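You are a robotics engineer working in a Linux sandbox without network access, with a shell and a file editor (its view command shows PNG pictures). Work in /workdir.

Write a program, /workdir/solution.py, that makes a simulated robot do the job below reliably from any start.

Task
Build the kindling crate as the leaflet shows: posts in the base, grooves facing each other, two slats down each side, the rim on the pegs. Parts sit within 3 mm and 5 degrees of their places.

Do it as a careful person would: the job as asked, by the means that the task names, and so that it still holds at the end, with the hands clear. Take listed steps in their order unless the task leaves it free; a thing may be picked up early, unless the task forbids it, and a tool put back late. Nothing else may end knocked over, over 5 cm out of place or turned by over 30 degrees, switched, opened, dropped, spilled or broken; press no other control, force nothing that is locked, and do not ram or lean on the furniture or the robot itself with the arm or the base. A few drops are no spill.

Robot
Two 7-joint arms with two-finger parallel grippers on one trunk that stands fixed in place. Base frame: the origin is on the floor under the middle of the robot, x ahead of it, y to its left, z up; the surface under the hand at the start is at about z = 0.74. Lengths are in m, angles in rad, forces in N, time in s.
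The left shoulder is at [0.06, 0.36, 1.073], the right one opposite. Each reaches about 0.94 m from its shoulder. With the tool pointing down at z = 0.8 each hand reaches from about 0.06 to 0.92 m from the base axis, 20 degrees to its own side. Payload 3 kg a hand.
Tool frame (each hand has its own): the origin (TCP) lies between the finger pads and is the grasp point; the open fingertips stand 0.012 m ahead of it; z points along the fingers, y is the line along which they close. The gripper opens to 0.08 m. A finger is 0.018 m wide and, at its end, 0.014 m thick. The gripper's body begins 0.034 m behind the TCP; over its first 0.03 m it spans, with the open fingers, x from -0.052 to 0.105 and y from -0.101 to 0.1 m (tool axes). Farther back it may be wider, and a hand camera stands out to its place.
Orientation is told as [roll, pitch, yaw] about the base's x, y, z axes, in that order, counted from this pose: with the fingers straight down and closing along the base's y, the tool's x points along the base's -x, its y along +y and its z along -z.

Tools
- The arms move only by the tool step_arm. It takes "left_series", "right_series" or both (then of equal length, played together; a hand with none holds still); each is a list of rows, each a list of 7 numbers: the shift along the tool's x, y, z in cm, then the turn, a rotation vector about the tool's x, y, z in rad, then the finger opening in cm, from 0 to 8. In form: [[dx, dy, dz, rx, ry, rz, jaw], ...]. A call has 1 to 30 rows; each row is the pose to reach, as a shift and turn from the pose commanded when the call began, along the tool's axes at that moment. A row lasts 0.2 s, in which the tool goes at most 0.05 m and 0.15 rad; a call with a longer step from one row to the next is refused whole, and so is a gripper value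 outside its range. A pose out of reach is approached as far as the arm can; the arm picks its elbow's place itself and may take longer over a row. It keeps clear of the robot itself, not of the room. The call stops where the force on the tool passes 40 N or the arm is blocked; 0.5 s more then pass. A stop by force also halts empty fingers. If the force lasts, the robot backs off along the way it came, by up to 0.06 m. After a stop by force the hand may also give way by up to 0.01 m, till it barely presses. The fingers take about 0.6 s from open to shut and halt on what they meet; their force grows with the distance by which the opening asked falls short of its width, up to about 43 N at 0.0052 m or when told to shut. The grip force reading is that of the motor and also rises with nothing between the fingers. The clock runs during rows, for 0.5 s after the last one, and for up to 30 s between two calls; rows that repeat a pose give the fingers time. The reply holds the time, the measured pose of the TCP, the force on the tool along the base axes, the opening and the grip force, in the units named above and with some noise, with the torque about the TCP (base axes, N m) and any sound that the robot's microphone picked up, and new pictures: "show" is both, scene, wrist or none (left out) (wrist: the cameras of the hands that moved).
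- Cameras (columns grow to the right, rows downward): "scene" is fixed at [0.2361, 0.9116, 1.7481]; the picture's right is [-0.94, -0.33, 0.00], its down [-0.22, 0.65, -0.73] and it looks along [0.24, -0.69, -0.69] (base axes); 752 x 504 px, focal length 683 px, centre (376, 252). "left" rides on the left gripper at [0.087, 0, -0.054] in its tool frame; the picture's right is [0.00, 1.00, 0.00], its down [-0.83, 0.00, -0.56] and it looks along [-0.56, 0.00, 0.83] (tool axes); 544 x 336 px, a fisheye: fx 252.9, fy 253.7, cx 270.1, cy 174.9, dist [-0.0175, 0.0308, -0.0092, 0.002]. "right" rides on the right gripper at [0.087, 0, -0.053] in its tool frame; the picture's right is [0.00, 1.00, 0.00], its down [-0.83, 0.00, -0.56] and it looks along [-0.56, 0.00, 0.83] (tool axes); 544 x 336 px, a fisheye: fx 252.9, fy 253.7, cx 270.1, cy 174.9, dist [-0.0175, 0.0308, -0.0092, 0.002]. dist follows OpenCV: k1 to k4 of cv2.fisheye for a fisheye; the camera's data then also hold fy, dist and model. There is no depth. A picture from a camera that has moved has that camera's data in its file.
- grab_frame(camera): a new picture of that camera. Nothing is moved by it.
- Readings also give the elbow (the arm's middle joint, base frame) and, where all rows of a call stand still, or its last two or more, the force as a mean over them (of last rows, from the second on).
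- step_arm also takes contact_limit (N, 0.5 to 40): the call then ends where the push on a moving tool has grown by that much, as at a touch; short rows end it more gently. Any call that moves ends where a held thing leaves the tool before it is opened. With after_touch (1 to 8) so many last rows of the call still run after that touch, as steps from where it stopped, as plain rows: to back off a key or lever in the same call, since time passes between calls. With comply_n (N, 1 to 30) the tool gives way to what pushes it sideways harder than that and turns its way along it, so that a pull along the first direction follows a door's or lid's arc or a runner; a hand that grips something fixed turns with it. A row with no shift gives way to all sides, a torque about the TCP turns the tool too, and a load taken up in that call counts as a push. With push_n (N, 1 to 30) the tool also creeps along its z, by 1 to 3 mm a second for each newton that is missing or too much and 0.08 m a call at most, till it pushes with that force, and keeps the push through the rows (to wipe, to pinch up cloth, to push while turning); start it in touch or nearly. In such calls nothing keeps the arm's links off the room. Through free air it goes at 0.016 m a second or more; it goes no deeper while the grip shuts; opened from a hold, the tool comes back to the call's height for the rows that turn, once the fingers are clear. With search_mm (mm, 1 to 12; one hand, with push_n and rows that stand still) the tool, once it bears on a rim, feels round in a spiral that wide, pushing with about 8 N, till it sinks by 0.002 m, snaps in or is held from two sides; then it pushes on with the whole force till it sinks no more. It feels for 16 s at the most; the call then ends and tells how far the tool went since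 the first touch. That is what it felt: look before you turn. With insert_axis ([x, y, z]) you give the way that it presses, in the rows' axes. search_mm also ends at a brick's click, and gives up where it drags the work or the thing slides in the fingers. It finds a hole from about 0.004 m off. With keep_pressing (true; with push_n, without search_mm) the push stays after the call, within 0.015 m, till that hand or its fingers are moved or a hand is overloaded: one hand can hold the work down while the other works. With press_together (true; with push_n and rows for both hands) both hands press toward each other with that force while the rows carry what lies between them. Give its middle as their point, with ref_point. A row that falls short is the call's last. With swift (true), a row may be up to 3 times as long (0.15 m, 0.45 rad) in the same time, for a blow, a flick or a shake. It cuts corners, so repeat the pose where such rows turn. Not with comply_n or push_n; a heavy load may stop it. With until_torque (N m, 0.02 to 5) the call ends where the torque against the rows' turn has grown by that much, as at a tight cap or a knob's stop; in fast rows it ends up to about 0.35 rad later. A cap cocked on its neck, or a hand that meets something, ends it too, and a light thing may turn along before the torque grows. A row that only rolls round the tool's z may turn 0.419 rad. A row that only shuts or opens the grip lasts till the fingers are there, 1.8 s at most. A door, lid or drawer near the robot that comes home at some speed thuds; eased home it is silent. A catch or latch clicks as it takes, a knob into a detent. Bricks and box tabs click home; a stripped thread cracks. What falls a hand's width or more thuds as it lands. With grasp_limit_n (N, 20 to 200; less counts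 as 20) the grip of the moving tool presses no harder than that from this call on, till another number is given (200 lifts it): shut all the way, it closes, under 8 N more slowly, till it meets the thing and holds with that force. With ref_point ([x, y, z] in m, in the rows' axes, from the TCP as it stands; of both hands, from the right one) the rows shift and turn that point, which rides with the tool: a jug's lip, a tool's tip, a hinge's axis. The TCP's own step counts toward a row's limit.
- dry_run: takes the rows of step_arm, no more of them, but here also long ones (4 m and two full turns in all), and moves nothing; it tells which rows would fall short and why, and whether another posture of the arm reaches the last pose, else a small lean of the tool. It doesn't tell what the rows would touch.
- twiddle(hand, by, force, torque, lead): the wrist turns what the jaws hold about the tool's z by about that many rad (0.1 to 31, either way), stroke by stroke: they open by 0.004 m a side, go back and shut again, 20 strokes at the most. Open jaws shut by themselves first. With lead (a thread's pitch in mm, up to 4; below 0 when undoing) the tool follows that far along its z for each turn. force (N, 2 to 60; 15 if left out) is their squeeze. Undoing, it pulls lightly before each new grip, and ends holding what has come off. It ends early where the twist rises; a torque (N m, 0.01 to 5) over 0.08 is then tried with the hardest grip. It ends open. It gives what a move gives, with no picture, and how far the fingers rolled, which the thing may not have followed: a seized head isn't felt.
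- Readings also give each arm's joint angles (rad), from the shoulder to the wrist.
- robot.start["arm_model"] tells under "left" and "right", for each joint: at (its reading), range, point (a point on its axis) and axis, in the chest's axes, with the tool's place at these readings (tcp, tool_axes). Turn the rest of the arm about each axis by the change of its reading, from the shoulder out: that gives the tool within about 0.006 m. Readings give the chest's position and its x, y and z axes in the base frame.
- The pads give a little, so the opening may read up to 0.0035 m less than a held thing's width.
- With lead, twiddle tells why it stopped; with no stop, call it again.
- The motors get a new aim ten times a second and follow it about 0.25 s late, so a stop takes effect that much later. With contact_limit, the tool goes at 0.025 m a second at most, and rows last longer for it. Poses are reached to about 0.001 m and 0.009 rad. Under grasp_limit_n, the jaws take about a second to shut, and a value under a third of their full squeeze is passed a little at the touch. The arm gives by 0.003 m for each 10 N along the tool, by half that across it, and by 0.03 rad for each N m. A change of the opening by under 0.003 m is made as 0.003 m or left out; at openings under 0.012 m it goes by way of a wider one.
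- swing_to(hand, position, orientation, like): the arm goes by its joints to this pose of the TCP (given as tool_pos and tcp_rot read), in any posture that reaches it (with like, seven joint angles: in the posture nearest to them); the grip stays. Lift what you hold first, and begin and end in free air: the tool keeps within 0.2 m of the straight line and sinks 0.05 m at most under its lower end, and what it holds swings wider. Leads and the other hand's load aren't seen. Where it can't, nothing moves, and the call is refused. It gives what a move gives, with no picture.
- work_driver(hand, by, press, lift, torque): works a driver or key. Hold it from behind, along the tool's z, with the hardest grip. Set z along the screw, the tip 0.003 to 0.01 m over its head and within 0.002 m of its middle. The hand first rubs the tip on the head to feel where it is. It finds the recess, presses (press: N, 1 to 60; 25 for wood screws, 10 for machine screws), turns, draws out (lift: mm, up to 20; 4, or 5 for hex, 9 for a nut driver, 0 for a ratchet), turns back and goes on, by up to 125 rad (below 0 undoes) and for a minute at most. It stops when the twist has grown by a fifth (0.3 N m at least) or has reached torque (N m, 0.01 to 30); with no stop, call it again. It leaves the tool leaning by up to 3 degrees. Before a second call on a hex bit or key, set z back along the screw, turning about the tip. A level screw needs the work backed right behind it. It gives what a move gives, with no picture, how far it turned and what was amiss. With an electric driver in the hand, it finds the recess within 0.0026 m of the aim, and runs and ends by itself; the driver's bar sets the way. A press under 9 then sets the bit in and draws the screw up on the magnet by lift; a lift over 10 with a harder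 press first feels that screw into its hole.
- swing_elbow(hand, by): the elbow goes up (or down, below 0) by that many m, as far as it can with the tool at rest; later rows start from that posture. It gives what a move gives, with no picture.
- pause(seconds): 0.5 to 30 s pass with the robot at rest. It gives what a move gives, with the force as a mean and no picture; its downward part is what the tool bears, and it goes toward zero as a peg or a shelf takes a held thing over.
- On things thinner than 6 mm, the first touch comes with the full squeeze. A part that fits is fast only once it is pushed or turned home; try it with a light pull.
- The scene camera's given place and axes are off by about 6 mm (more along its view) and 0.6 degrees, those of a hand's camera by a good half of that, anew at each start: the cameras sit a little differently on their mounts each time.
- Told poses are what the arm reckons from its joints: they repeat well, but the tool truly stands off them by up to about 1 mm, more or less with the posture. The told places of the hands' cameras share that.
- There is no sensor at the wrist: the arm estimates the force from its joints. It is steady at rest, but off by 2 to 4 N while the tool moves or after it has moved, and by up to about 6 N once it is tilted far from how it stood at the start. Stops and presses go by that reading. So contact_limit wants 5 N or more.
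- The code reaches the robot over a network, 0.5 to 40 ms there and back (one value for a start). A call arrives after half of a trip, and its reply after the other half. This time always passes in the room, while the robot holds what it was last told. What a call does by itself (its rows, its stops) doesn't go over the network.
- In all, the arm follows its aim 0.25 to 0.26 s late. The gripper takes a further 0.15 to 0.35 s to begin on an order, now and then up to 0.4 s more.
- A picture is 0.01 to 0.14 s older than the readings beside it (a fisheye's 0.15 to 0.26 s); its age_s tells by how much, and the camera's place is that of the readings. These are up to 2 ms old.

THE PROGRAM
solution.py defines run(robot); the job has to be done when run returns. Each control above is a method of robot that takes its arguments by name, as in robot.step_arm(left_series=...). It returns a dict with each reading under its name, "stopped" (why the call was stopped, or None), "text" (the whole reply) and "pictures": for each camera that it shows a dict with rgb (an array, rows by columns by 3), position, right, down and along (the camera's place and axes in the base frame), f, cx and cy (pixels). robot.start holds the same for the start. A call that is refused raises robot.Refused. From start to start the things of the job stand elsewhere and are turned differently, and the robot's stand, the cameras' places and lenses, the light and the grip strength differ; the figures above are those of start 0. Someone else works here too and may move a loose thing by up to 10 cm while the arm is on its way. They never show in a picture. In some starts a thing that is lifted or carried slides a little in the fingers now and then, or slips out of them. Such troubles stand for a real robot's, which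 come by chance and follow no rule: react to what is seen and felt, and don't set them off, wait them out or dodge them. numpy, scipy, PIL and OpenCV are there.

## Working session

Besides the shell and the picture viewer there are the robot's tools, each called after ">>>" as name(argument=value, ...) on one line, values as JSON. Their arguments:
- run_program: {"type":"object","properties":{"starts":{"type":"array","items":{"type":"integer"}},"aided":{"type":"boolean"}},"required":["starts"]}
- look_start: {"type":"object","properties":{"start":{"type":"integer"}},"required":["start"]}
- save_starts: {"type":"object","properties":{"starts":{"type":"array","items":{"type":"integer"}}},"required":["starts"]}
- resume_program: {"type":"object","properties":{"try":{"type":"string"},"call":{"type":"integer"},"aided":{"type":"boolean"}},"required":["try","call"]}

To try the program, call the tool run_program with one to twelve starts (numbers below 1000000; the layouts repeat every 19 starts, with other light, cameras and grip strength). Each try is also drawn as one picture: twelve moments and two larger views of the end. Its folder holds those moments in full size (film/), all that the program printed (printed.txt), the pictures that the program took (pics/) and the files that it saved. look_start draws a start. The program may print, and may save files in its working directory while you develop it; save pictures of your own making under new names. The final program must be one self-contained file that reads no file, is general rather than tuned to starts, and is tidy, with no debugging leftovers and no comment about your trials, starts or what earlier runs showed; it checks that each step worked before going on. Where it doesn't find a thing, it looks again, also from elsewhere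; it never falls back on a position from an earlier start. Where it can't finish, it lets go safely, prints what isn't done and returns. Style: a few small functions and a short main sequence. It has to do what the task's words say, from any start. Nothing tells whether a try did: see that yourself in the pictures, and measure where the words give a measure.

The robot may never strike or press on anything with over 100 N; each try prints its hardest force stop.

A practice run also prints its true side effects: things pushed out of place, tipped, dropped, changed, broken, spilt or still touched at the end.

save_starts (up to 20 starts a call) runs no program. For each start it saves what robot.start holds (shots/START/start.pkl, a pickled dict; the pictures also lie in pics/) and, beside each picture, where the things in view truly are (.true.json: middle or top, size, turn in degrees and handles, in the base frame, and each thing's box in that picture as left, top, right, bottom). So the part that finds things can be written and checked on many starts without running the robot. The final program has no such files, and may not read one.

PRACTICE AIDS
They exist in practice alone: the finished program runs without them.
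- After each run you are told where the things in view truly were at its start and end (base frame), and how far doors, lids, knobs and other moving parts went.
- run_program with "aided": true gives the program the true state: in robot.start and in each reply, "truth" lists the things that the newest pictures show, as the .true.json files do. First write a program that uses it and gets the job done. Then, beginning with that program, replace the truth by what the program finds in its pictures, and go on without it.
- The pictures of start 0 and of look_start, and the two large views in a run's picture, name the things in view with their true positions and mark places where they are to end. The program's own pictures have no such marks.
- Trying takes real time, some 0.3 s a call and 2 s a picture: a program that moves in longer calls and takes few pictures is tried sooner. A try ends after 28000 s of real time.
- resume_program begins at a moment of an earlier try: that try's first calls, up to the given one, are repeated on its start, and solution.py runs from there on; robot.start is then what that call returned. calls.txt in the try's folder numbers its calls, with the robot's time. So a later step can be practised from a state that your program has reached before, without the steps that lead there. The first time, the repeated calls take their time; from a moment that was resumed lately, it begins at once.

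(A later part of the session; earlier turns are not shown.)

View /workdir/view/a.png

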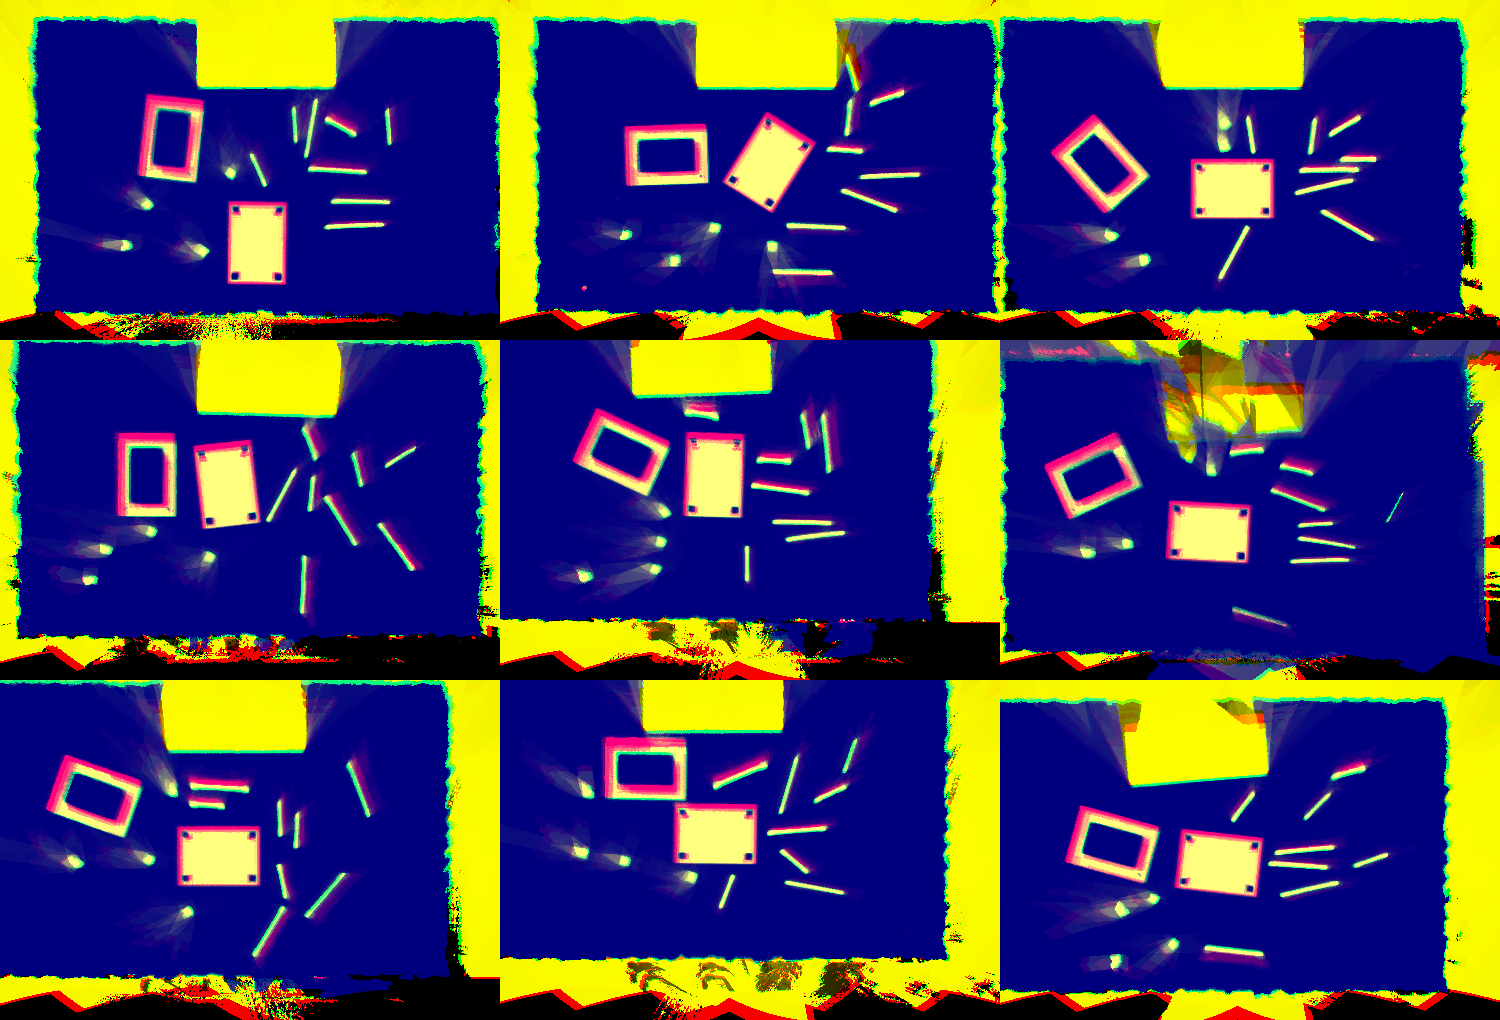

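```bash
cd /workdir && ls -la . src dev runs && cat src/10_geometry.py
```

```text
.:
total 40
drwxr-xr-x  9 agent agent 4096 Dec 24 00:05 .
drwxr-xr-x 22 root  root  4096 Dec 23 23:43 ..
drwxr-xr-x  2 agent agent 4096 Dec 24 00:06 dev
drwxr-xr-x  2 agent agent 4096 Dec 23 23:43 pics
drwxr-xr-x 16 agent agent 4096 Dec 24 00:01 runs
drwxr-xr-x 22 agent agent 4096 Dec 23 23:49 shots
-rw-r--r--  1 agent agent 2976 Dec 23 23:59 solution.py
drwxr-xr-x  2 agent agent 4096 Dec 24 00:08 src
drwxr-xr-x  3 agent agent 4096 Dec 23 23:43 start0
drwxr-xr-x  2 agent agent 4096 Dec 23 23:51 view

dev:
total 64
drwxr-xr-x 2 agent agent 4096 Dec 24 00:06 .
drwxr-xr-x 9 agent agent 4096 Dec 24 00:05 ..
-rw-r--r-- 1 agent agent 1278 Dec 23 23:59 e1.py
-rw-r--r-- 1 agent agent 1698 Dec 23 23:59 explib.py
-rw-r--r-- 1 agent agent 1501 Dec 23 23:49 lay.py
-rw-r--r-- 1 agent agent 6957 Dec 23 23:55 meas.py
-rw-r--r-- 1 agent agent 7075 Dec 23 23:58 meas2.py
-rw-r--r-- 1 agent agent 7075 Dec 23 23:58 meas3.py
-rw-r--r-- 1 agent agent  738 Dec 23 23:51 mont.py
-rw-r--r-- 1 agent agent 1521 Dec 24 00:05 off.py
-rw-r--r-- 1 agent agent 1404 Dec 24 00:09 t.py
-rw-r--r-- 1 agent agent 2233 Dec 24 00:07 t2.py

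runs:
total 64
drwxr-xr-x 16 agent agent 4096 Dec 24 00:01 .
drwxr-xr-x  9 agent agent 4096 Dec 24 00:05 ..
drwxr-xr-x  3 agent agent 4096 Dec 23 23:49 002_start1
drwxr-xr-x  4 agent agent 4096 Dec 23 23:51 003_start0
drwxr-xr-x  4 agent agent 4096 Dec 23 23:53 004_start0
drwxr-xr-x  4 agent agent 4096 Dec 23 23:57 005_start0
drwxr-xr-x  4 agent agent 4096 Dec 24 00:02 006_start1
drwxr-xr-x  4 agent agent 4096 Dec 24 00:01 006_start10
drwxr-xr-x  4 agent agent 4096 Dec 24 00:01 006_start12
drwxr-xr-x  4 agent agent 4096 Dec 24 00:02 006_start15
drwxr-xr-x  4 agent agent 4096 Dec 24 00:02 006_start17
drwxr-xr-x  4 agent agent 4096 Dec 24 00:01 006_start3
drwxr-xr-x  4 agent agent 4096 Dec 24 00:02 006_start5
drwxr-xr-x  4 agent agent 4096 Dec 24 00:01 006_start7
drwxr-xr-x  4 agent agent 4096 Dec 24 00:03 006_start8
drwxr-xr-x  4 agent agent 4096 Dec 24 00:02 006_start9

src:
total 36
drwxr-xr-x 2 agent agent  4096 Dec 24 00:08 .
drwxr-xr-x 9 agent agent  4096 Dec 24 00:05 ..
-rw-r--r-- 1 agent agent  6835 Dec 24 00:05 10_geometry.py
-rw-r--r-- 1 agent agent 10089 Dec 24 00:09 20_vision.py
-rw-r--r-- 1 agent agent  4909 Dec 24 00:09 30_find.py
"""Builds the kindling crate: four posts, two courses of slats, then the rim.

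The hand cameras find the wooden parts on the blue bench and measure them by fitting edge models.
Each part is measured before it is gripped, in the fingers, and again once it is in its place.
Poses are 4x4 matrices in metres; the drawings of the parts and of the hand are in millimetres.
"""
from dataclasses import dataclass
from itertools import product

import cv2
import numpy as np
from numpy.linalg import inv, norm
from scipy.linalg import eigh
from scipy.ndimage import gaussian_filter1d
from scipy.spatial.transform import Rotation

MM = 0.001
BENCH_Z = 0.74


class Setback(Exception):
    """A step did not work; look again and try once more."""


# ---------------------------------------------------------------- poses

def pose(shift=(0, 0, 0), turn=(0, 0, 0)):
    matrix = np.eye(4)
    matrix[:3, :3] = Rotation.from_rotvec(turn).as_matrix()
    matrix[:3, 3] = shift
    return matrix


def spin(angle):
    return pose(turn=(0, 0, angle))


def raised(start, height):
    return pose((0, 0, height)) @ start


def at_height(start, z):
    return raised(start, z - start[2, 3])


def carry(by, points):
    return points @ by[:3, :3].T + by[:3, 3]


def offset(start, end):
    """The shift and the turn, in the outer axes, that lead from one pose to another."""
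    turn = Rotation.from_matrix(end[:3, :3] @ start[:3, :3].T).as_rotvec()
    return np.r_[end[:3, 3] - start[:3, 3], turn]


def nudged(start, step):
    """The pose that lies an offset away from start."""
    end = pose(turn=step[3:]) @ start
    end[:3, 3] = start[:3, 3] + step[:3]
    return end


def near(first, second, distance, angle):
    step = offset(first, second)
    return norm(step[:3]) < distance and norm(step[3:]) < angle


def unit(vectors):
    return vectors / (norm(vectors, axis=-1, keepdims=True) + 1e-12)


def dots(first, second):
    return (first * second).sum(-1)


# ---------------------------------------------------------------- the parts

def rectangle(half_x, half_y):
    return np.array([[half_x, -half_y], [half_x, half_y], [-half_x, half_y], [-half_x, -half_y]], float)


def circle(radius):
    angles = np.arange(16) * np.pi / 8
    return 1.02 * radius * np.c_[np.cos(angles), np.sin(angles)]


def prism(outline, low, high, caps=(-1, 1)):
    """Convex edges (end, end, normal, normal) of an outline: anticlockwise a solid, else a hole."""
    ahead = np.roll(outline, -1, 0)
    sides = unit(np.c_[(ahead - outline)[:, ::-1] * (1, -1), np.zeros(len(outline))])
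    edges = []
    for a, b, side, next_side in zip(outline, ahead, sides, np.roll(sides, -1, 0)):
        for cap in caps:
            z = high if cap > 0 else low
            edges.append([(*a, z), (*b, z), (0, 0, cap), side])
        if np.cross(side, next_side)[2] > 0:
            edges.append([(*b, low), (*b, high), side, next_side])
    return edges


def corners(box):
    return np.array(list(product(*zip(box[:3], box[3:]))))


class Shape:
    """A kind of part: points along its edges, and boxes that fill it, about its middle."""

    def __init__(self, name, edges, boxes, spacing):
        edges = np.array(edges, float)
        runs = edges[:, 1] - edges[:, 0]
        lengths = norm(runs, axis=1)
        counts = np.clip((lengths / spacing).astype(int), 1, 4 + lengths // (2 * spacing)).astype(int)
        which = np.repeat(np.arange(len(edges)), counts)
        shares = np.concatenate([(np.arange(count) + 0.8) / (count + 0.6) for count in counts])
        self.name = name
        self.points = (edges[which, 0] + shares[:, None] * runs[which]) * MM
        self.tangents = unit(runs[which])
        self.normals = edges[which, 2:]
        self.boxes = np.array(boxes) * MM
        self.corners = np.concatenate([corners(box) for box in self.boxes])
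        self.half = self.corners.max(0)


def make_post():
    section = np.array([[-18, -18], [18, -18], [18, -6.7], [11, -6.7], [11, 6.7], [18, 6.7],
                        [18, 18], [6.7, 18], [6.7, 11], [-6.7, 11], [-6.7, 18], [-18, 18]])
    edges = prism(section, -47, 41.8) + prism(rectangle(10.5, 10.5), -63, -47, (-1,)) + prism(circle(6), 44, 59, ())
    boxes = [[-18, -18, -47, 18, -6.7, 41.8], [-18, -18, -47, -6.7, 18, 41.8], [-11, -11, -47, 11, 11, 41.8],
             [6.7, 6.7, -47, 18, 18, 41.8], [-10.5, -10.5, -63, 10.5, 10.5, -45], [-4.6, -4.6, 40, 4.6, 4.6, 63]]
    return Shape("post", edges, boxes, 2.2)


def make_slat(name, half):
    foot, waist = half - 18, half - 26
    lower = np.array([[-half, -22], [-foot, -22], [-waist, -16], [waist, -16], [foot, -22], [half, -22]], float)
    edges = np.array(prism(np.r_[lower, -lower], -6, 6))[:, :, [0, 2, 1]]
    boxes = [[-half, -6, -16, half, 6, 16], [-half, -6, -22, -foot, 6, 22], [foot, -6, -22, half, 6, 22]]
    return Shape(name, edges, boxes, 2.8)


def make_board(name, half, hole, window, boxes):
    edges = prism(rectangle(122, 87), -half, half) + window
    for middle in rectangle(100, 65):
        edges += prism(hole[::-1] + middle, -half, half, (1,))
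    return Shape(name, edges, boxes, 3.5)


POST = make_post()
LONG = make_slat("long slat", 88)
SHORT = make_slat("short slat", 53)
BASE = make_board("base", 9, rectangle(11.5, 11.5), [], [[-122, -87, -9, 122, 87, 9]])
RIM = make_board("rim", 8, circle(6.7), prism(rectangle(86, 51)[::-1], -8, 8),
                 [[-122, -87, -8, -86, 87, 8], [86, -87, -8, 122, 87, 8],
                  [-122, -87, -8, 122, -51, 8], [-122, 51, -8, 122, 87, 8]])
KIT = {BASE: 1, RIM: 1, POST: 4, LONG: 4, SHORT: 4}

# How far a part may be from where it is expected: shifts, then turns.
ON_BENCH = np.array([30, 30, 0.7, 2, 2, 500]) * MM
IN_CRATE = np.array([1, 1, 0.4, 6, 6, 40]) * MM
IN_FINGERS = np.array([0.5, 0.7, 0.5, 8, 6, 10]) * MM
SLID = np.array([10, 1.5, 10, 40, 300, 30]) * MM
ANYHOW = np.array([20, 20, 20, 400, 400, 400]) * MM


@dataclass(eq=False)
class Part:
    """One piece of the kit. While a hand holds it, its pose is given in that tool's frame."""
    shape: Shape
    pose: np.ndarray
    play: np.ndarray
    held: bool = False
    slot: object = None


def resting(shape, turned):
    """The same place and turn, with the part's lowest corner on the bench."""
    return raised(turned, BENCH_Z - carry(turned, shape.corners)[:, 2].min())


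# ---------------------------------------------------------------- the hand's drawing

DOWN = pose(turn=(0, np.pi, 0))
MOUNT = pose((0.0866, 0, -0.0533), (-0.4673, -0.4673, 1.5206))


def finger_boxes(opening):
    inner = opening / MM / 2
    finger = np.array([[-9, inner, -7, 9, inner + 14, 12], [-10, inner + 6, -14, 10, inner + 19, -7],
                       [-11, inner + 9, -34, 11, inner + 26, -14]])
    return np.r_[finger, finger[:, [0, 4, 2, 3, 1, 5]] * (1, -1, 1, 1, -1, 1)] * MM
```

```bash
cd /workdir && cat src/20_vision.py src/30_find.py
```

```text
# ---------------------------------------------------------------- pictures

BLUE, WOOD = -0.13, -0.04
GAMMA = 1.9


class Shot:
    """One picture of a hand camera, with the pose of the tool that took it."""

    def __init__(self, hand, picture, opening):
        self.hand, self.opening = hand, opening
        rgb = picture["rgb"].astype(np.float32)
        self.warmth = cv2.GaussianBlur((rgb[..., 0] - rgb[..., 2]) / (rgb[..., 0] + rgb[..., 2] + 20), (0, 0), 0.6)
        self.layers = np.dstack([(rgb / 255) ** GAMMA, np.tanh(10 * (self.warmth - WOOD))])
        self.focal = np.array([picture["f"], picture["fy"]])
        self.centre = np.array([picture["cx"], picture["cy"]])
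        self.lens = np.r_[picture["dist"][::-1], 1]
        told = pose(picture["position"])
        told[:3, :3] = Rotation.from_matrix(np.c_[picture["right"], picture["down"], picture["along"]]).as_matrix()
        self.tool = told @ inv(MOUNT)
        self.remount()

    def remount(self):
        """Takes over the hand's newest calibration, and marks where the fingers hide the view."""
        self.camera = self.tool @ self.hand.mount
        fingers = np.zeros(self.warmth.shape, np.uint8)
        for box in finger_boxes(self.opening):
            outline = self.project(carry(inv(self.hand.mount), corners(box)))
            cv2.fillConvexPoly(fingers, cv2.convexHull(outline.astype(np.int32)), 1)
        fingers[-18:] = 1
        self.fingers = cv2.dilate(fingers, np.ones((21, 21), np.uint8)) > 0

    def project(self, points):
        """Pixels of points that are given in the camera's frame."""
        radius = np.hypot(points[..., 0], points[..., 1]) + 1e-12
        angle = np.arctan2(radius, points[..., 2])
        scale = angle * np.polyval(self.lens, angle * angle) / radius
        return points[..., :2] * scale[..., None] * self.focal + self.centre

    def locate(self, points):
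        """Pixels of such points, the nearest array indices, and whether the picture shows them."""
        pixels = self.project(points)
        size = np.array(self.warmth.shape[::-1])
        column, row = np.clip(np.rint(pixels), 0, size - 1).astype(int).T
        distance = norm(points, axis=1)
        shown = ((pixels > 3) & (pixels < size - 4)).all(1) & (points[:, 2] > 0.53 * distance)
        return pixels, (row, column), shown & ~(self.fingers[row, column] & (distance > 0.095))

    def pose_of(self, part):
        return self.tool @ part.pose if part.held else part.pose


def hidden(eye, points, shape, where):
    """Which points a part hides from the eye."""
    back = inv(where)
    eye = carry(back, eye)
    rays = carry(back, points) - eye + 1e-12
    low = (shape.boxes[:, None, :3] + 0.5 * MM - eye) / rays
    high = (shape.boxes[:, None, 3:] - 0.5 * MM - eye) / rays
    enter, leave = np.minimum(low, high).max(2), np.maximum(low, high).min(2)
    return ((enter < leave) & (enter < 1) & (leave > 0)).any(0)


def seen_edges(part, shot, camera, others, fine):
    """The part's edge points in view: camera-frame points, pixels, outward normals, outline flags."""
    shape, where = part.shape, shot.pose_of(part)
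    to_camera = inv(camera) @ where
    facing = dots(shape.normals, unit(inv(to_camera)[:3, 3] - shape.points)[:, None])
    sharp = dots(shape.normals[:, 0], shape.normals[:, 1]) < 0.5
    outline = (facing > 0).sum(1) == 1
    points = carry(to_camera, shape.points)
    pixels, _, keep = shot.locate(points)
    if fine:
        grazing = ((facing > 0) & (facing < 0.9 * norm(points, axis=1)[:, None])).any(1)
        keep &= np.where(sharp, (facing > 0).any(1) & ~grazing, outline)
    else:
        keep &= outline
    for other in {part, *others}:
        if keep.any():
            keep[keep] = ~hidden(camera[:3, 3], carry(where, shape.points[keep]), other.shape, shot.pose_of(other))
    points, pixels = points[keep], pixels[keep]
    along, outward = (shot.project(points + 1e-4 * way[keep] @ to_camera[:3, :3].T) - pixels
                      for way in (shape.tangents, shape.normals.sum(1)))
    normals = unit(along)[:, ::-1] * (1, -1)
    return points, pixels, normals * np.where(dots(normals, outward) < 0, -1, 1)[:, None], outline[keep]


def edge_gaps(shot, pixels, normals, outline, reach):
    """How far along its normal the picture's edge lies from each point, and how clear it is (0 to 1)."""
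    steps = np.arange(-reach - 2, reach + 2.1, 0.5)
    line = pixels[:, None] + steps[:, None] * normals[:, None]
    aside = normals[:, None, ::-1] * (1, -1)
    profile = sum(cv2.remap(shot.layers, (line + k * aside).astype(np.float32), None, cv2.INTER_CUBIC,
                            borderMode=cv2.BORDER_REPLICATE) for k in (-1, 0, 1)) / 3
    slope = gaussian_filter1d(profile, 1.3, axis=1, order=1)
    light = gaussian_filter1d(profile[..., :3].mean(2), 1.3, axis=1)
    strength = norm(slope[..., :3], axis=2)
    contrast = strength / (light + 0.04)
    merit = np.sqrt(contrast) + np.where(outline[:, None], -1.5 * slope[..., 3], -abs(slope[..., 3]))
    peak = (strength > np.roll(strength, 1, 1)) & (strength >= np.roll(strength, -1, 1)) & (abs(steps) <= reach)
    merit = np.where(peak, merit * np.exp(-0.5 * (steps / reach) ** 2), 0)
    rows, best = np.arange(len(pixels)), merit[:, 4:-4].argmax(1) + 4
    before, top, after = (strength[rows, best + k] for k in (-1, 0, 1))
    gaps = steps[best] + np.clip(0.25 * (after - before) / (2 * top - before - after + 1e-6), -0.5, 0.5)
    clarity = np.clip((contrast[rows, best] - 0.02) / 0.04, 0, 1) * (merit[rows, best] > 0)
    return gaps + 0.1 * outline, clarity


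def match(part, shot, camera, others, reach):
    """Edge gaps, their clarity, and how they change as the part or the camera moves."""
    points, pixels, normals, outline = seen_edges(part, shot, camera, others, reach < 4.5)
    if not len(points):
        return np.zeros(0), np.zeros(0), np.zeros((0, 6)), np.zeros((0, 6))
    gaps, clarity = edge_gaps(shot, pixels, normals, outline, reach)
    pull = dots(shot.project(points[:, None] + 1e-6 * np.eye(3)) - pixels[:, None], normals[:, None]) / 1e-6
    to_outer = inv(shot.tool) @ camera if part.held else camera
    outer_pull, arms = pull @ to_outer[:3, :3].T, carry(to_outer, points) - part.pose[:3, 3]
    return gaps, clarity, np.c_[outer_pull, np.cross(arms, outer_pull)], -np.c_[pull, np.cross(points, pull)]


# ---------------------------------------------------------------- fitting

FINE, COARSE = (4, 2.5, 1.5), (14, 9, 6, 4, 2.5, 1.5)
EDGE_NOISE = 0.5
SMALL_MOVE = np.array([0.15, 0.15, 0.15, 0.3, 0.3, 0.3]) * MM
LARGE_MOVE = np.array([0.4, 0.4, 0.4, 0.8, 0.8, 0.8]) * MM
MOUNT_PLAY = np.array([5, 5, 5, 8, 8, 8]) * MM


def robust_step(slopes, gaps, clarity, astray, play, scale):
    """The least-squares step that closes the gaps, heeds the priors and ignores stray edges."""
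    step = np.zeros(len(play))
    for width in scale * np.array([3, 2, 1.4, 1, 1, 1]):
        weights = clarity / (1 + ((gaps - slopes @ step) / width) ** 2) ** 2 / EDGE_NOISE ** 2
        step = np.linalg.solve(slopes.T @ (slopes * weights[:, None]) + np.diag(play ** -2.0),
                               slopes.T @ (weights * gaps) - astray / play ** 2)
    return step.reshape(-1, 6)


def fit(parts, shots, others=(), reaches=FINE, drift=SMALL_MOVE, mount_play=None):
    """Moves the parts onto the edges in the shots and returns the correction of the camera's mount.

    Each shot may be off by the drift, but the last one is taken as exact unless the mount is sought.
    """
    expected = [part.pose for part in parts]
    exact = SMALL_MOVE / 100
    ending = [exact, exact] if mount_play is None else [drift, mount_play]
    play = np.concatenate([part.play for part in parts] + [drift] * (len(shots) - 1) + ending)
    shifts = np.zeros((len(shots) + 1, 6))
    for reach in reaches:
        rows = []
        for (i, part), (j, shot) in product(enumerate(parts), enumerate(shots)):
            camera = shot.camera @ pose(*np.split(shifts[j] + shifts[-1], 2))
            gaps, clarity, by_part, by_camera = match(part, shot, camera, [*parts, *others], reach)
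            slopes = np.zeros((len(gaps), len(play) // 6, 6))
            slopes[:, i], slopes[:, len(parts) + j], slopes[:, -1] = by_part, by_camera, by_camera
            rows.append((slopes.reshape(len(gaps), len(play)), gaps, clarity))
        astray = np.concatenate([offset(start, part.pose) for start, part in zip(expected, parts)] + [*shifts])
        step = robust_step(*map(np.concatenate, zip(*rows)), astray, play, 0.35 * reach)
        for part, change in zip(parts, step):
            part.pose = nudged(part.pose, change)
        shifts += step[len(parts):]
    return pose(*np.split(shifts[-1], 2))


def edge_hits(part, shots, others):
    """For each edge point in view, how well the picture bears it out (0 to 1), and the way it tests."""
    hits, ways = [], []
    for shot in shots:
        gaps, clarity, slopes, by_camera = match(part, shot, shot.camera, others, 3)
        gaps = gaps - by_camera @ robust_step(by_camera, gaps, clarity, 0, LARGE_MOVE, 0.8)[0]
        slack = 0.7 + 0.15 * MM * norm(slopes[:, :3], axis=1)
        hits.append(clarity / (1 + (gaps / slack) ** 4))
        ways.append(unit(slopes[:, :3]))
    return np.concatenate(hits), np.concatenate(ways)


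def support(part, shots, others=()):
    """The share of the part's edges that the shots bear out, in the direction where it is least."""
    hits, ways = edge_hits(part, shots, others)
    if len(hits) < 12:
        return 0.0
    floor = (0.5 + 0.005 * len(hits)) * np.eye(3)
    return eigh(ways.T @ (ways * hits[:, None]) + hits.mean() * floor, ways.T @ ways + floor)[0][0]


def face_grooves(post, shots, others):
    """Gives a post the quarter turn at which its grooves agree best with the shots."""
    trials = [Part(POST, post.pose @ spin(k * np.pi / 2), post.play, post.held) for k in range(4)]
    others = [other for other in others if other is not post]
    post.pose = max(trials, key=lambda trial: (edge_hits(trial, shots, others)[0] - 0.55).sum()).pose


# ---------------------------------------------------------------- finding the parts

CELL = 3 * MM
MAP_CORNER, MAP_SIZE = np.array([0.12, -0.75]), (340, 500)
MAP = MAP_CORNER + CELL * np.moveaxis(np.indices(MAP_SIZE), 0, -1)
LAYERS = np.array([0, 8, 20, 33, 70, 100]) * MM

# The ways a part can rest on the bench: its turn, and the layers that it fills.
UPRIGHT = {BASE: (pose(), [0, 1]), RIM: (pose(), [0, 1]), POST: (pose(), [2, 3, 4, 5]),
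           LONG: (pose(), [1, 2, 3]), SHORT: (pose(), [1, 2, 3])}
FALLEN = {POST: (pose(turn=(0, np.pi / 2, 0)), [1, 2, 3]),
          LONG: (pose(turn=(np.pi / 2, 0, 0)), [0, 1]), SHORT: (pose(turn=(np.pi / 2, 0, 0)), [0, 1])}


def grown(mask, distance):
    size = 2 * round(distance / CELL) + 1
    return cv2.dilate(mask, cv2.getStructuringElement(cv2.MORPH_ELLIPSE, (size, size)))


def heights(parts, corner=MAP_CORNER, size=MAP_SIZE):
    """A map of how high the parts stand over the bench."""
    tops = np.zeros(size, np.float32)
    solids = [carry(part.pose, corners(box)) for part in parts if not part.held for box in part.shape.boxes]
    for points in sorted(solids, key=lambda points: points[:, 2].max()):
        cells = np.rint((points[:, :2] - corner)[:, ::-1] / CELL * 16).astype(np.int32)
        cv2.fillConvexPoly(tops, cv2.convexHull(cells), points[:, 2].max() - BENCH_Z, shift=4)
    return tops


def carve(shots):
    """For each layer, a map of where the shots see no blue behind; and a map of the bare bench."""
    wood, blue = np.zeros((2, len(LAYERS), *MAP_SIZE), np.float32)
    for shot, (i, height) in product(shots, enumerate(LAYERS)):
        points = np.insert(MAP.reshape(-1, 2), 2, BENCH_Z + height, axis=1)
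        points = carry(inv(shot.camera), points).astype(np.float32)
        _, cells, shown = shot.locate(points)
        weight = shown / dots(points, points)
        wood[i] += (weight * (shot.warmth[cells] > WOOD)).reshape(MAP_SIZE)
        blue[i] += (weight * (shot.warmth[cells] < BLUE)).reshape(MAP_SIZE)
    return wood / (wood + 3 * blue + 0.1), blue[0] > 0.3 * wood[0]


def bench_top(bare):
    """The largest bare patch, with the holes that parts make in it filled."""
    patch = cv2.morphologyEx(bare.astype(np.uint8), cv2.MORPH_OPEN, np.ones((3, 3), np.uint8))
    outlines, _ = cv2.findContours(patch, cv2.RETR_EXTERNAL, cv2.CHAIN_APPROX_SIMPLE)
    return cv2.drawContours(np.zeros_like(patch), sorted(outlines, key=cv2.contourArea)[-1:], -1, 1, -1)


def likely_poses(shape, rest, solid):
    """Poses, best first, at which the part's footprint is filled and a ring around it is empty."""
    turn, layers = rest
    column = solid[layers].min(0)
    radius = int(norm(shape.half) / CELL) + 6
    best, best_yaw = np.zeros((2, *MAP_SIZE), np.float32)
    for yaw in np.radians(np.arange(0, 180, 3)):
        trial = Part(shape, resting(shape, spin(yaw) @ turn), ON_BENCH)
        inside = np.sign(heights([trial], -radius * CELL, (2 * radius + 1,) * 2))
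        ring = grown(inside, 12 * MM) - grown(inside, 3 * MM)
        score = cv2.filter2D(column, -1, inside / inside.sum() - ring / ring.sum())
        best, best_yaw = np.maximum(score, best), np.where(score > best, yaw, best_yaw)
    for _ in range(10):
        cell = np.unravel_index(best.argmax(), MAP_SIZE)
        if best[cell] < 0.3:
            return
        global SC;SC=best[cell]
        yield resting(shape, pose((*MAP[cell], 0), (0, 0, best_yaw[cell])) @ turn)
        cv2.circle(best, (int(cell[1]), int(cell[0])), 8, 0, -1)


def overlap(part, others):
    """The share of a part's footprint that others stand on too."""
    own = heights([part]) > 0
    return (heights(others)[own] > 0).mean() if own.any() else 1.0


def find(shape, rest, solid, shots, known):
    """Adds to the known parts those of this shape that rest in this way, up to the kit's count."""
    missing = KIT[shape] - sum(part.shape is shape for part in known)
    if not missing:
        return
    trials = {}
    for start in likely_poses(shape, rest, solid * (grown(heights(known), 3 * MM) == 0)):
        part = Part(shape, start, ON_BENCH)
        if overlap(part, [trial for trial in trials if trials[trial] > 0.75]) < 0.3:
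            close = sorted(shots, key=lambda shot: -view_worth(shot, part))[:5]
            fit([part], close, known, COARSE[1:], LARGE_MOVE)
            if shape is POST:
                face_grooves(part, close, known)
            trials[part] = support(part, close, known);part.sc=SC
    for part in sorted(trials, key=trials.get, reverse=True):
        if missing and trials[part] > 0.5 and overlap(part, known) < 0.3:
            known.append(part)
            missing -= 1
    return trials


def view_worth(shot, part):
    """How large and how whole a shot shows the part."""
    points = carry(inv(shot.camera) @ part.pose, part.shape.corners)
    return np.mean(shot.locate(points)[2] / dots(points, points))
```

```bash
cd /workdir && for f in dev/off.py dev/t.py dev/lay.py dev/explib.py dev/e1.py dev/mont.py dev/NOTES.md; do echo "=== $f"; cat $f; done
```

```text
=== dev/off.py
import sys,glob,pickle,types,time
import numpy as np
np.set_printoptions(precision=2,suppress=True,linewidth=190)
def load(upto='99'):
    m=types.ModuleType('sol');sys.modules['sol']=m;m.CENTRE=np.array([0.,0.])
    exec(compile(''.join(open(f).read() for f in sorted(glob.glob('/workdir/src/*.py')) if f.split('/')[-1][:2]<=upto),'/workdir/clean.py','exec'),m.__dict__)
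    return m
NAMES={'crate base':'BASE','crate rim':'RIM','grooved post':'POST','long slat':'LONG','short slat':'SHORT'}
def true_parts(m,T):
    return [m.Part(getattr(m,NAMES[t['name']]),m.pose(t['centre'],(0,0,np.radians(t['yaw']))),m.ON_BENCH) for t in T if t['name'] in NAMES]
class H:
    def __init__(s,m,n): s.mount=m.MOUNT.copy();s.name=n
def survey(m,st):
    S=pickle.load(open(f'/workdir/runs/006_start{st}/shots.pkl','rb'))[:19]
    hands={n:H(m,n) for n in('left','right')}
    return hands,[m.Shot(hands[s['hand']],s,.08) for s in S if s['hand']!='scene'],S[0]['truth']
def draw(m,shot,parts,scale=2,fine=True):
    import cv2
    im=cv2.resize(np.ascontiguousarray(shot.layers[...,2::-1]).astype(np.uint8),None,fx=scale,fy=scale,interpolation=cv2.INTER_CUBIC)
    for p in parts:
        pts,px,n,o=m.seen_edges(p,shot,shot.camera,parts,fine)
        if not len(px): continue
        g,c=m.edge_gaps(shot,px,n,o,2)
        for q,gg,cc in zip(px,g,c):
            cv2.circle(im,tuple(((q+.5)*scale*16-8).astype(int)),20,(0,200,0) if abs(gg)<.9 and cc>.5 else (0,0,255),-1,cv2.LINE_AA,4)
    return im
STARTS=[1,3,5,7,8,9,10,12,15,17]
=== dev/t.py
from off import *
import cv2
m=load('30');ims=[]
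def err(p,Q):
    q=min([q for q in Q if q.shape is p.shape],key=lambda q:np.linalg.norm(q.pose[:3,3]-p.pose[:3,3]));o=m.offset(q.pose,p.pose)
    per=360 if p.shape is m.POST else 180
    return np.linalg.norm(o[:3])*1000,abs((np.degrees(o[5])+per/2)%per-per/2)
for st in STARTS:
    hands,shots,T=survey(m,st);Q=true_parts(m,T);t0=time.time()
    first=shots[:6]+shots[10:14];known=[]
    solid,bare=m.carve(first);known=[m.Part(m.BASE,next(m.likely_poses(m.BASE,m.UPRIGHT[m.BASE],solid)),m.ON_BENCH)];print([round(float(m.SC),2) for _ in m.likely_poses(m.BASE,m.UPRIGHT[m.BASE],solid)]);e0=err(known[0],Q)
    for h in hands.values():
        ss=[s for s in shots if s.hand is h][-6:]
        h.mount=h.mount@m.fit(known,ss,(),m.COARSE,m.LARGE_MOVE,m.MOUNT_PLAY)
    for s in shots:s.remount()
    solid,bare=m.carve(shots);top=m.bench_top(bare);t1=time.time()
    for sh in m.KIT:
        tr=m.find(sh,m.UPRIGHT[sh],solid,shots,known)
        if tr: print('  ',sh.name,' '.join('%.2f/%.2f%s'%(tr[p],p.sc,'*' if err(p,Q)[0]<4 else '') for p in sorted(tr,key=tr.get)[::-1][:6]))
    print(st,np.round(e0,1),len(known),np.max([err(p,Q) for p in known],0),round(t1-t0,1),round(time.time()-t1,1))
    ims.append((np.dstack([top*.5,solid[1:4].min(0),solid[:2].min(0)])*255).astype(np.uint8)[::-1,::-1])
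from mont import mont;mont(ims[:9],3,'../view/a.png')
=== dev/lay.py
import json,pickle,numpy as np,cv2
def truth(s):
    out={}
    for c in ['scene','left','right']:
        for t in json.load(open(f'/workdir/shots/{s}/pics/000_{c}.true.json'))['things']:
            out[(t['name'],tuple(t['centre']))]=t
    return list(out.values())
if __name__=='__main__':
    ims=[]
    for s in range(20):
        T=truth(s); d=pickle.load(open(f'shots/{s}/start.pkl','rb'))
        sz={}
        for t in T: sz.setdefault(t['name'],[]).append((tuple(t['size']),t['tilt'],tuple(t['foot_top_z'])))
        b=[t for t in T if t['name']=='crate base'][0]
        print(s,b['centre'],b['yaw'],{k:(len(v),set(v)) for k,v in sz.items()} if s<3 else {k[:7]:(len(v),[x[0] for x in set(v)]) for k,v in sz.items()},b['foot_top_z'], d['pictures']['scene']['position'],d['pictures']['left']['f'])
        im=np.full((300,400,3),255,np.uint8)
        for t in T:
            c=np.array(t['centre'][:2]);a=np.radians(t['yaw']);R=np.array([[np.cos(a),-np.sin(a)],[np.sin(a),np.cos(a)]])
            P=c+(np.array([[1,1],[1,-1],[-1,-1],[-1,1]])*np.array(t['size'][:2])/2)@R.T
            px=np.stack([200-P[:,1]*330,330-P[:,0]*330],1)
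            cv2.polylines(im,[(px*16).astype(np.int32)],True,{'crate base':(0,0,255),'crate rim':(0,150,0)}.get(t['name'],(0,0,0)),1,cv2.LINE_AA,4)
        cv2.putText(im,str(s),(5,20),0,.7,(0,0,0));cv2.rectangle(im,(0,0),(399,299),(128,128,128))
        ims.append(im)
    cv2.imwrite('view/lay.png',np.vstack([np.hstack(ims[i*4:i*4+4]) for i in range(5)]))
=== dev/explib.py
import numpy as np, pickle, time
from scipy.spatial.transform import Rotation as Rot
R0=np.diag([-1.,1,-1])
def ori(yaw=0,pitch=0,roll=0): return Rot.from_euler('xyz',[roll,pitch,yaw]).as_matrix()@R0
CAMP=np.array([0.087,0,-0.054]); CAMA=np.array([-0.56,0,0.8285])
class Arm:
    def __init__(s,robot,h):
        s.r=robot;s.h=h;s.jaw=8.;s.read(robot.start);s.p,s.R=s.mp,s.mR
    def read(s,o):
        s.o=o;s.mp=np.array(o[s.h+'_tool_pos']);s.mR=Rot.from_euler('xyz',o[s.h+'_tcp_rot']).as_matrix()@R0
    def go(s,p=None,R=None,jaw=None,step=.04,turn=.13,hold=0,**kw):
        p=s.p if p is None else np.array(p,float);R=s.R if R is None else R
        if jaw is not None:s.jaw=jaw
        d=s.R.T@(p-s.p);w=Rot.from_matrix(s.R.T@R).as_rotvec()
        n=int(max(1,np.ceil(np.linalg.norm(d)/step),np.ceil(np.linalg.norm(w)/turn)))
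        rows=[[*map(float,d*100*min(k,n)/n),*map(float,w*min(k,n)/n),s.jaw] for k in range(1,n+1+hold)]
        o=s.r.step_arm(**{s.h+'_series':rows},**kw);s.read(o)
        if o['stopped']: print('STOP',o['stopped']);s.p,s.R=s.mp,s.mR
        elif np.linalg.norm(s.mp-p)>.004 or Rot.from_matrix(s.mR@R.T).magnitude()>.02: print('SHORT',s.mp-p);s.p,s.R=s.mp,s.mR
        else: s.p,s.R=p,R
        return o
    def view(s,target,dist,yaw=0,pitch=0,roll=0):
        R=ori(yaw,pitch,roll)
        s.go(np.array(target)-R@(CAMP+CAMA*dist),R,hold=2)
        return s.shot()
    def shot(s):
        o=s.r.grab_frame(camera=s.h);p=dict(o['pictures'][s.h]);p['tp']=s.mp;p['tR']=s.mR;p['truth']=o.get('truth');p['hand']=s.h
        p['keys']=list(o.keys());p['text']=o['text']
        SHOTS.append(p);return p
SHOTS=[]
def dump(): pickle.dump(SHOTS,open('shots.pkl','wb'))
=== dev/e1.py
def run(robot):
    t0=time.time()
    L=Arm(robot,'left');Rr=Arm(robot,'right')
    for h in ('left','right','scene'):
        p=dict(robot.start['pictures'][h]);p['hand']=h;p['truth']=robot.start['truth'];SHOTS.append(p)
    b=[t for t in robot.start['truth'] if t['name']=='crate base'][0];c=np.array([*b['centre'][:2],.758])
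    Rr.go([.42,-.45,1.08],ori(0,.25))
    for A,s in ((L,1),(Rr,-1)):
        for x,y,p in [(.42,.45,.25),(.68,.45,.1),(.68,.15,.1),(.42,.15,.25)]:
            A.go([x,y*s,1.08],ori(0,p),hold=2);A.shot()
        t=c.copy();t[0]=min(t[0],.62);t[1]*=.5
        for y,p in [(-1.7,.3),(-.5,0),(-.5,.5),(.9,.3)]:
            A.view(t,.27,y*s,p)
        A.go([.42,.45*s,1.08],ori(0,.25))
    print('real',time.time()-t0)
    if c[0]>.72:
        a=np.radians(b['yaw']);a=(a+np.pi/2)%np.pi-np.pi/2
        g=c+Rot.from_euler('z',a).apply([-.1,.0818,0.001])
        L.go(g+[0,0,.15],ori(a),jaw=2);L.go(g+[0,0,.1],hold=2);L.shot()
        g=c+Rot.from_euler('z',a).apply([-.1168,-.065,0.001])
        L.go(g+[0,0,.1],ori(a-np.pi/2),hold=2);L.go(g,contact_limit=8);print(L.o['text'][:200]);L.go(jaw=0);print(L.o['text'][:250]);L.shot()
        L.go(g+[-.07,0,0.001],step=.01);print(L.o['text'][:250]);L.go(jaw=2);L.go(L.p+[0,0,.2],hold=2);L.shot()
    dump()
=== dev/mont.py
import sys,pickle,cv2,numpy as np
def mont(ims,cols,out,scale=1):
    ims=[cv2.resize(i,None,fx=scale,fy=scale,interpolation=cv2.INTER_CUBIC if scale>1 else cv2.INTER_AREA) for i in ims]
    while len(ims)%cols: ims.append(ims[0]*0)
    cv2.imwrite(out,np.vstack([np.hstack(ims[i:i+cols]) for i in range(0,len(ims),cols)]))
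if __name__=='__main__':
    S=pickle.load(open(sys.argv[1]+'/shots.pkl','rb'))
    idx=eval(sys.argv[2]) if len(sys.argv)>2 else range(len(S))
    ims=[]
    for i in idx:
        im=np.ascontiguousarray(S[i]['rgb'][:,:,::-1]);cv2.putText(im,str(i),(3,15),0,.5,(0,255,255));ims.append(im)
    mont(ims,int(sys.argv[3]) if len(sys.argv)>3 else 3,'/workdir/view/m.png',float(sys.argv[4]) if len(sys.argv)>4 else 1)
=== dev/NOTES.md
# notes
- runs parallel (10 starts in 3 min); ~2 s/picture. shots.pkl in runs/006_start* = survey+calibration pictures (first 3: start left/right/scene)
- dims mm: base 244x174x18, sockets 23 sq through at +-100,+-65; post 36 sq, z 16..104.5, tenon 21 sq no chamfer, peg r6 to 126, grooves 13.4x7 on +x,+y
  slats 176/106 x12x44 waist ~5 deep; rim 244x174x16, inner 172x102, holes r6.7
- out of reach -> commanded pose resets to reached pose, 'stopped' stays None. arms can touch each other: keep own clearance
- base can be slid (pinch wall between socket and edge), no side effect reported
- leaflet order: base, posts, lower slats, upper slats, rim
```

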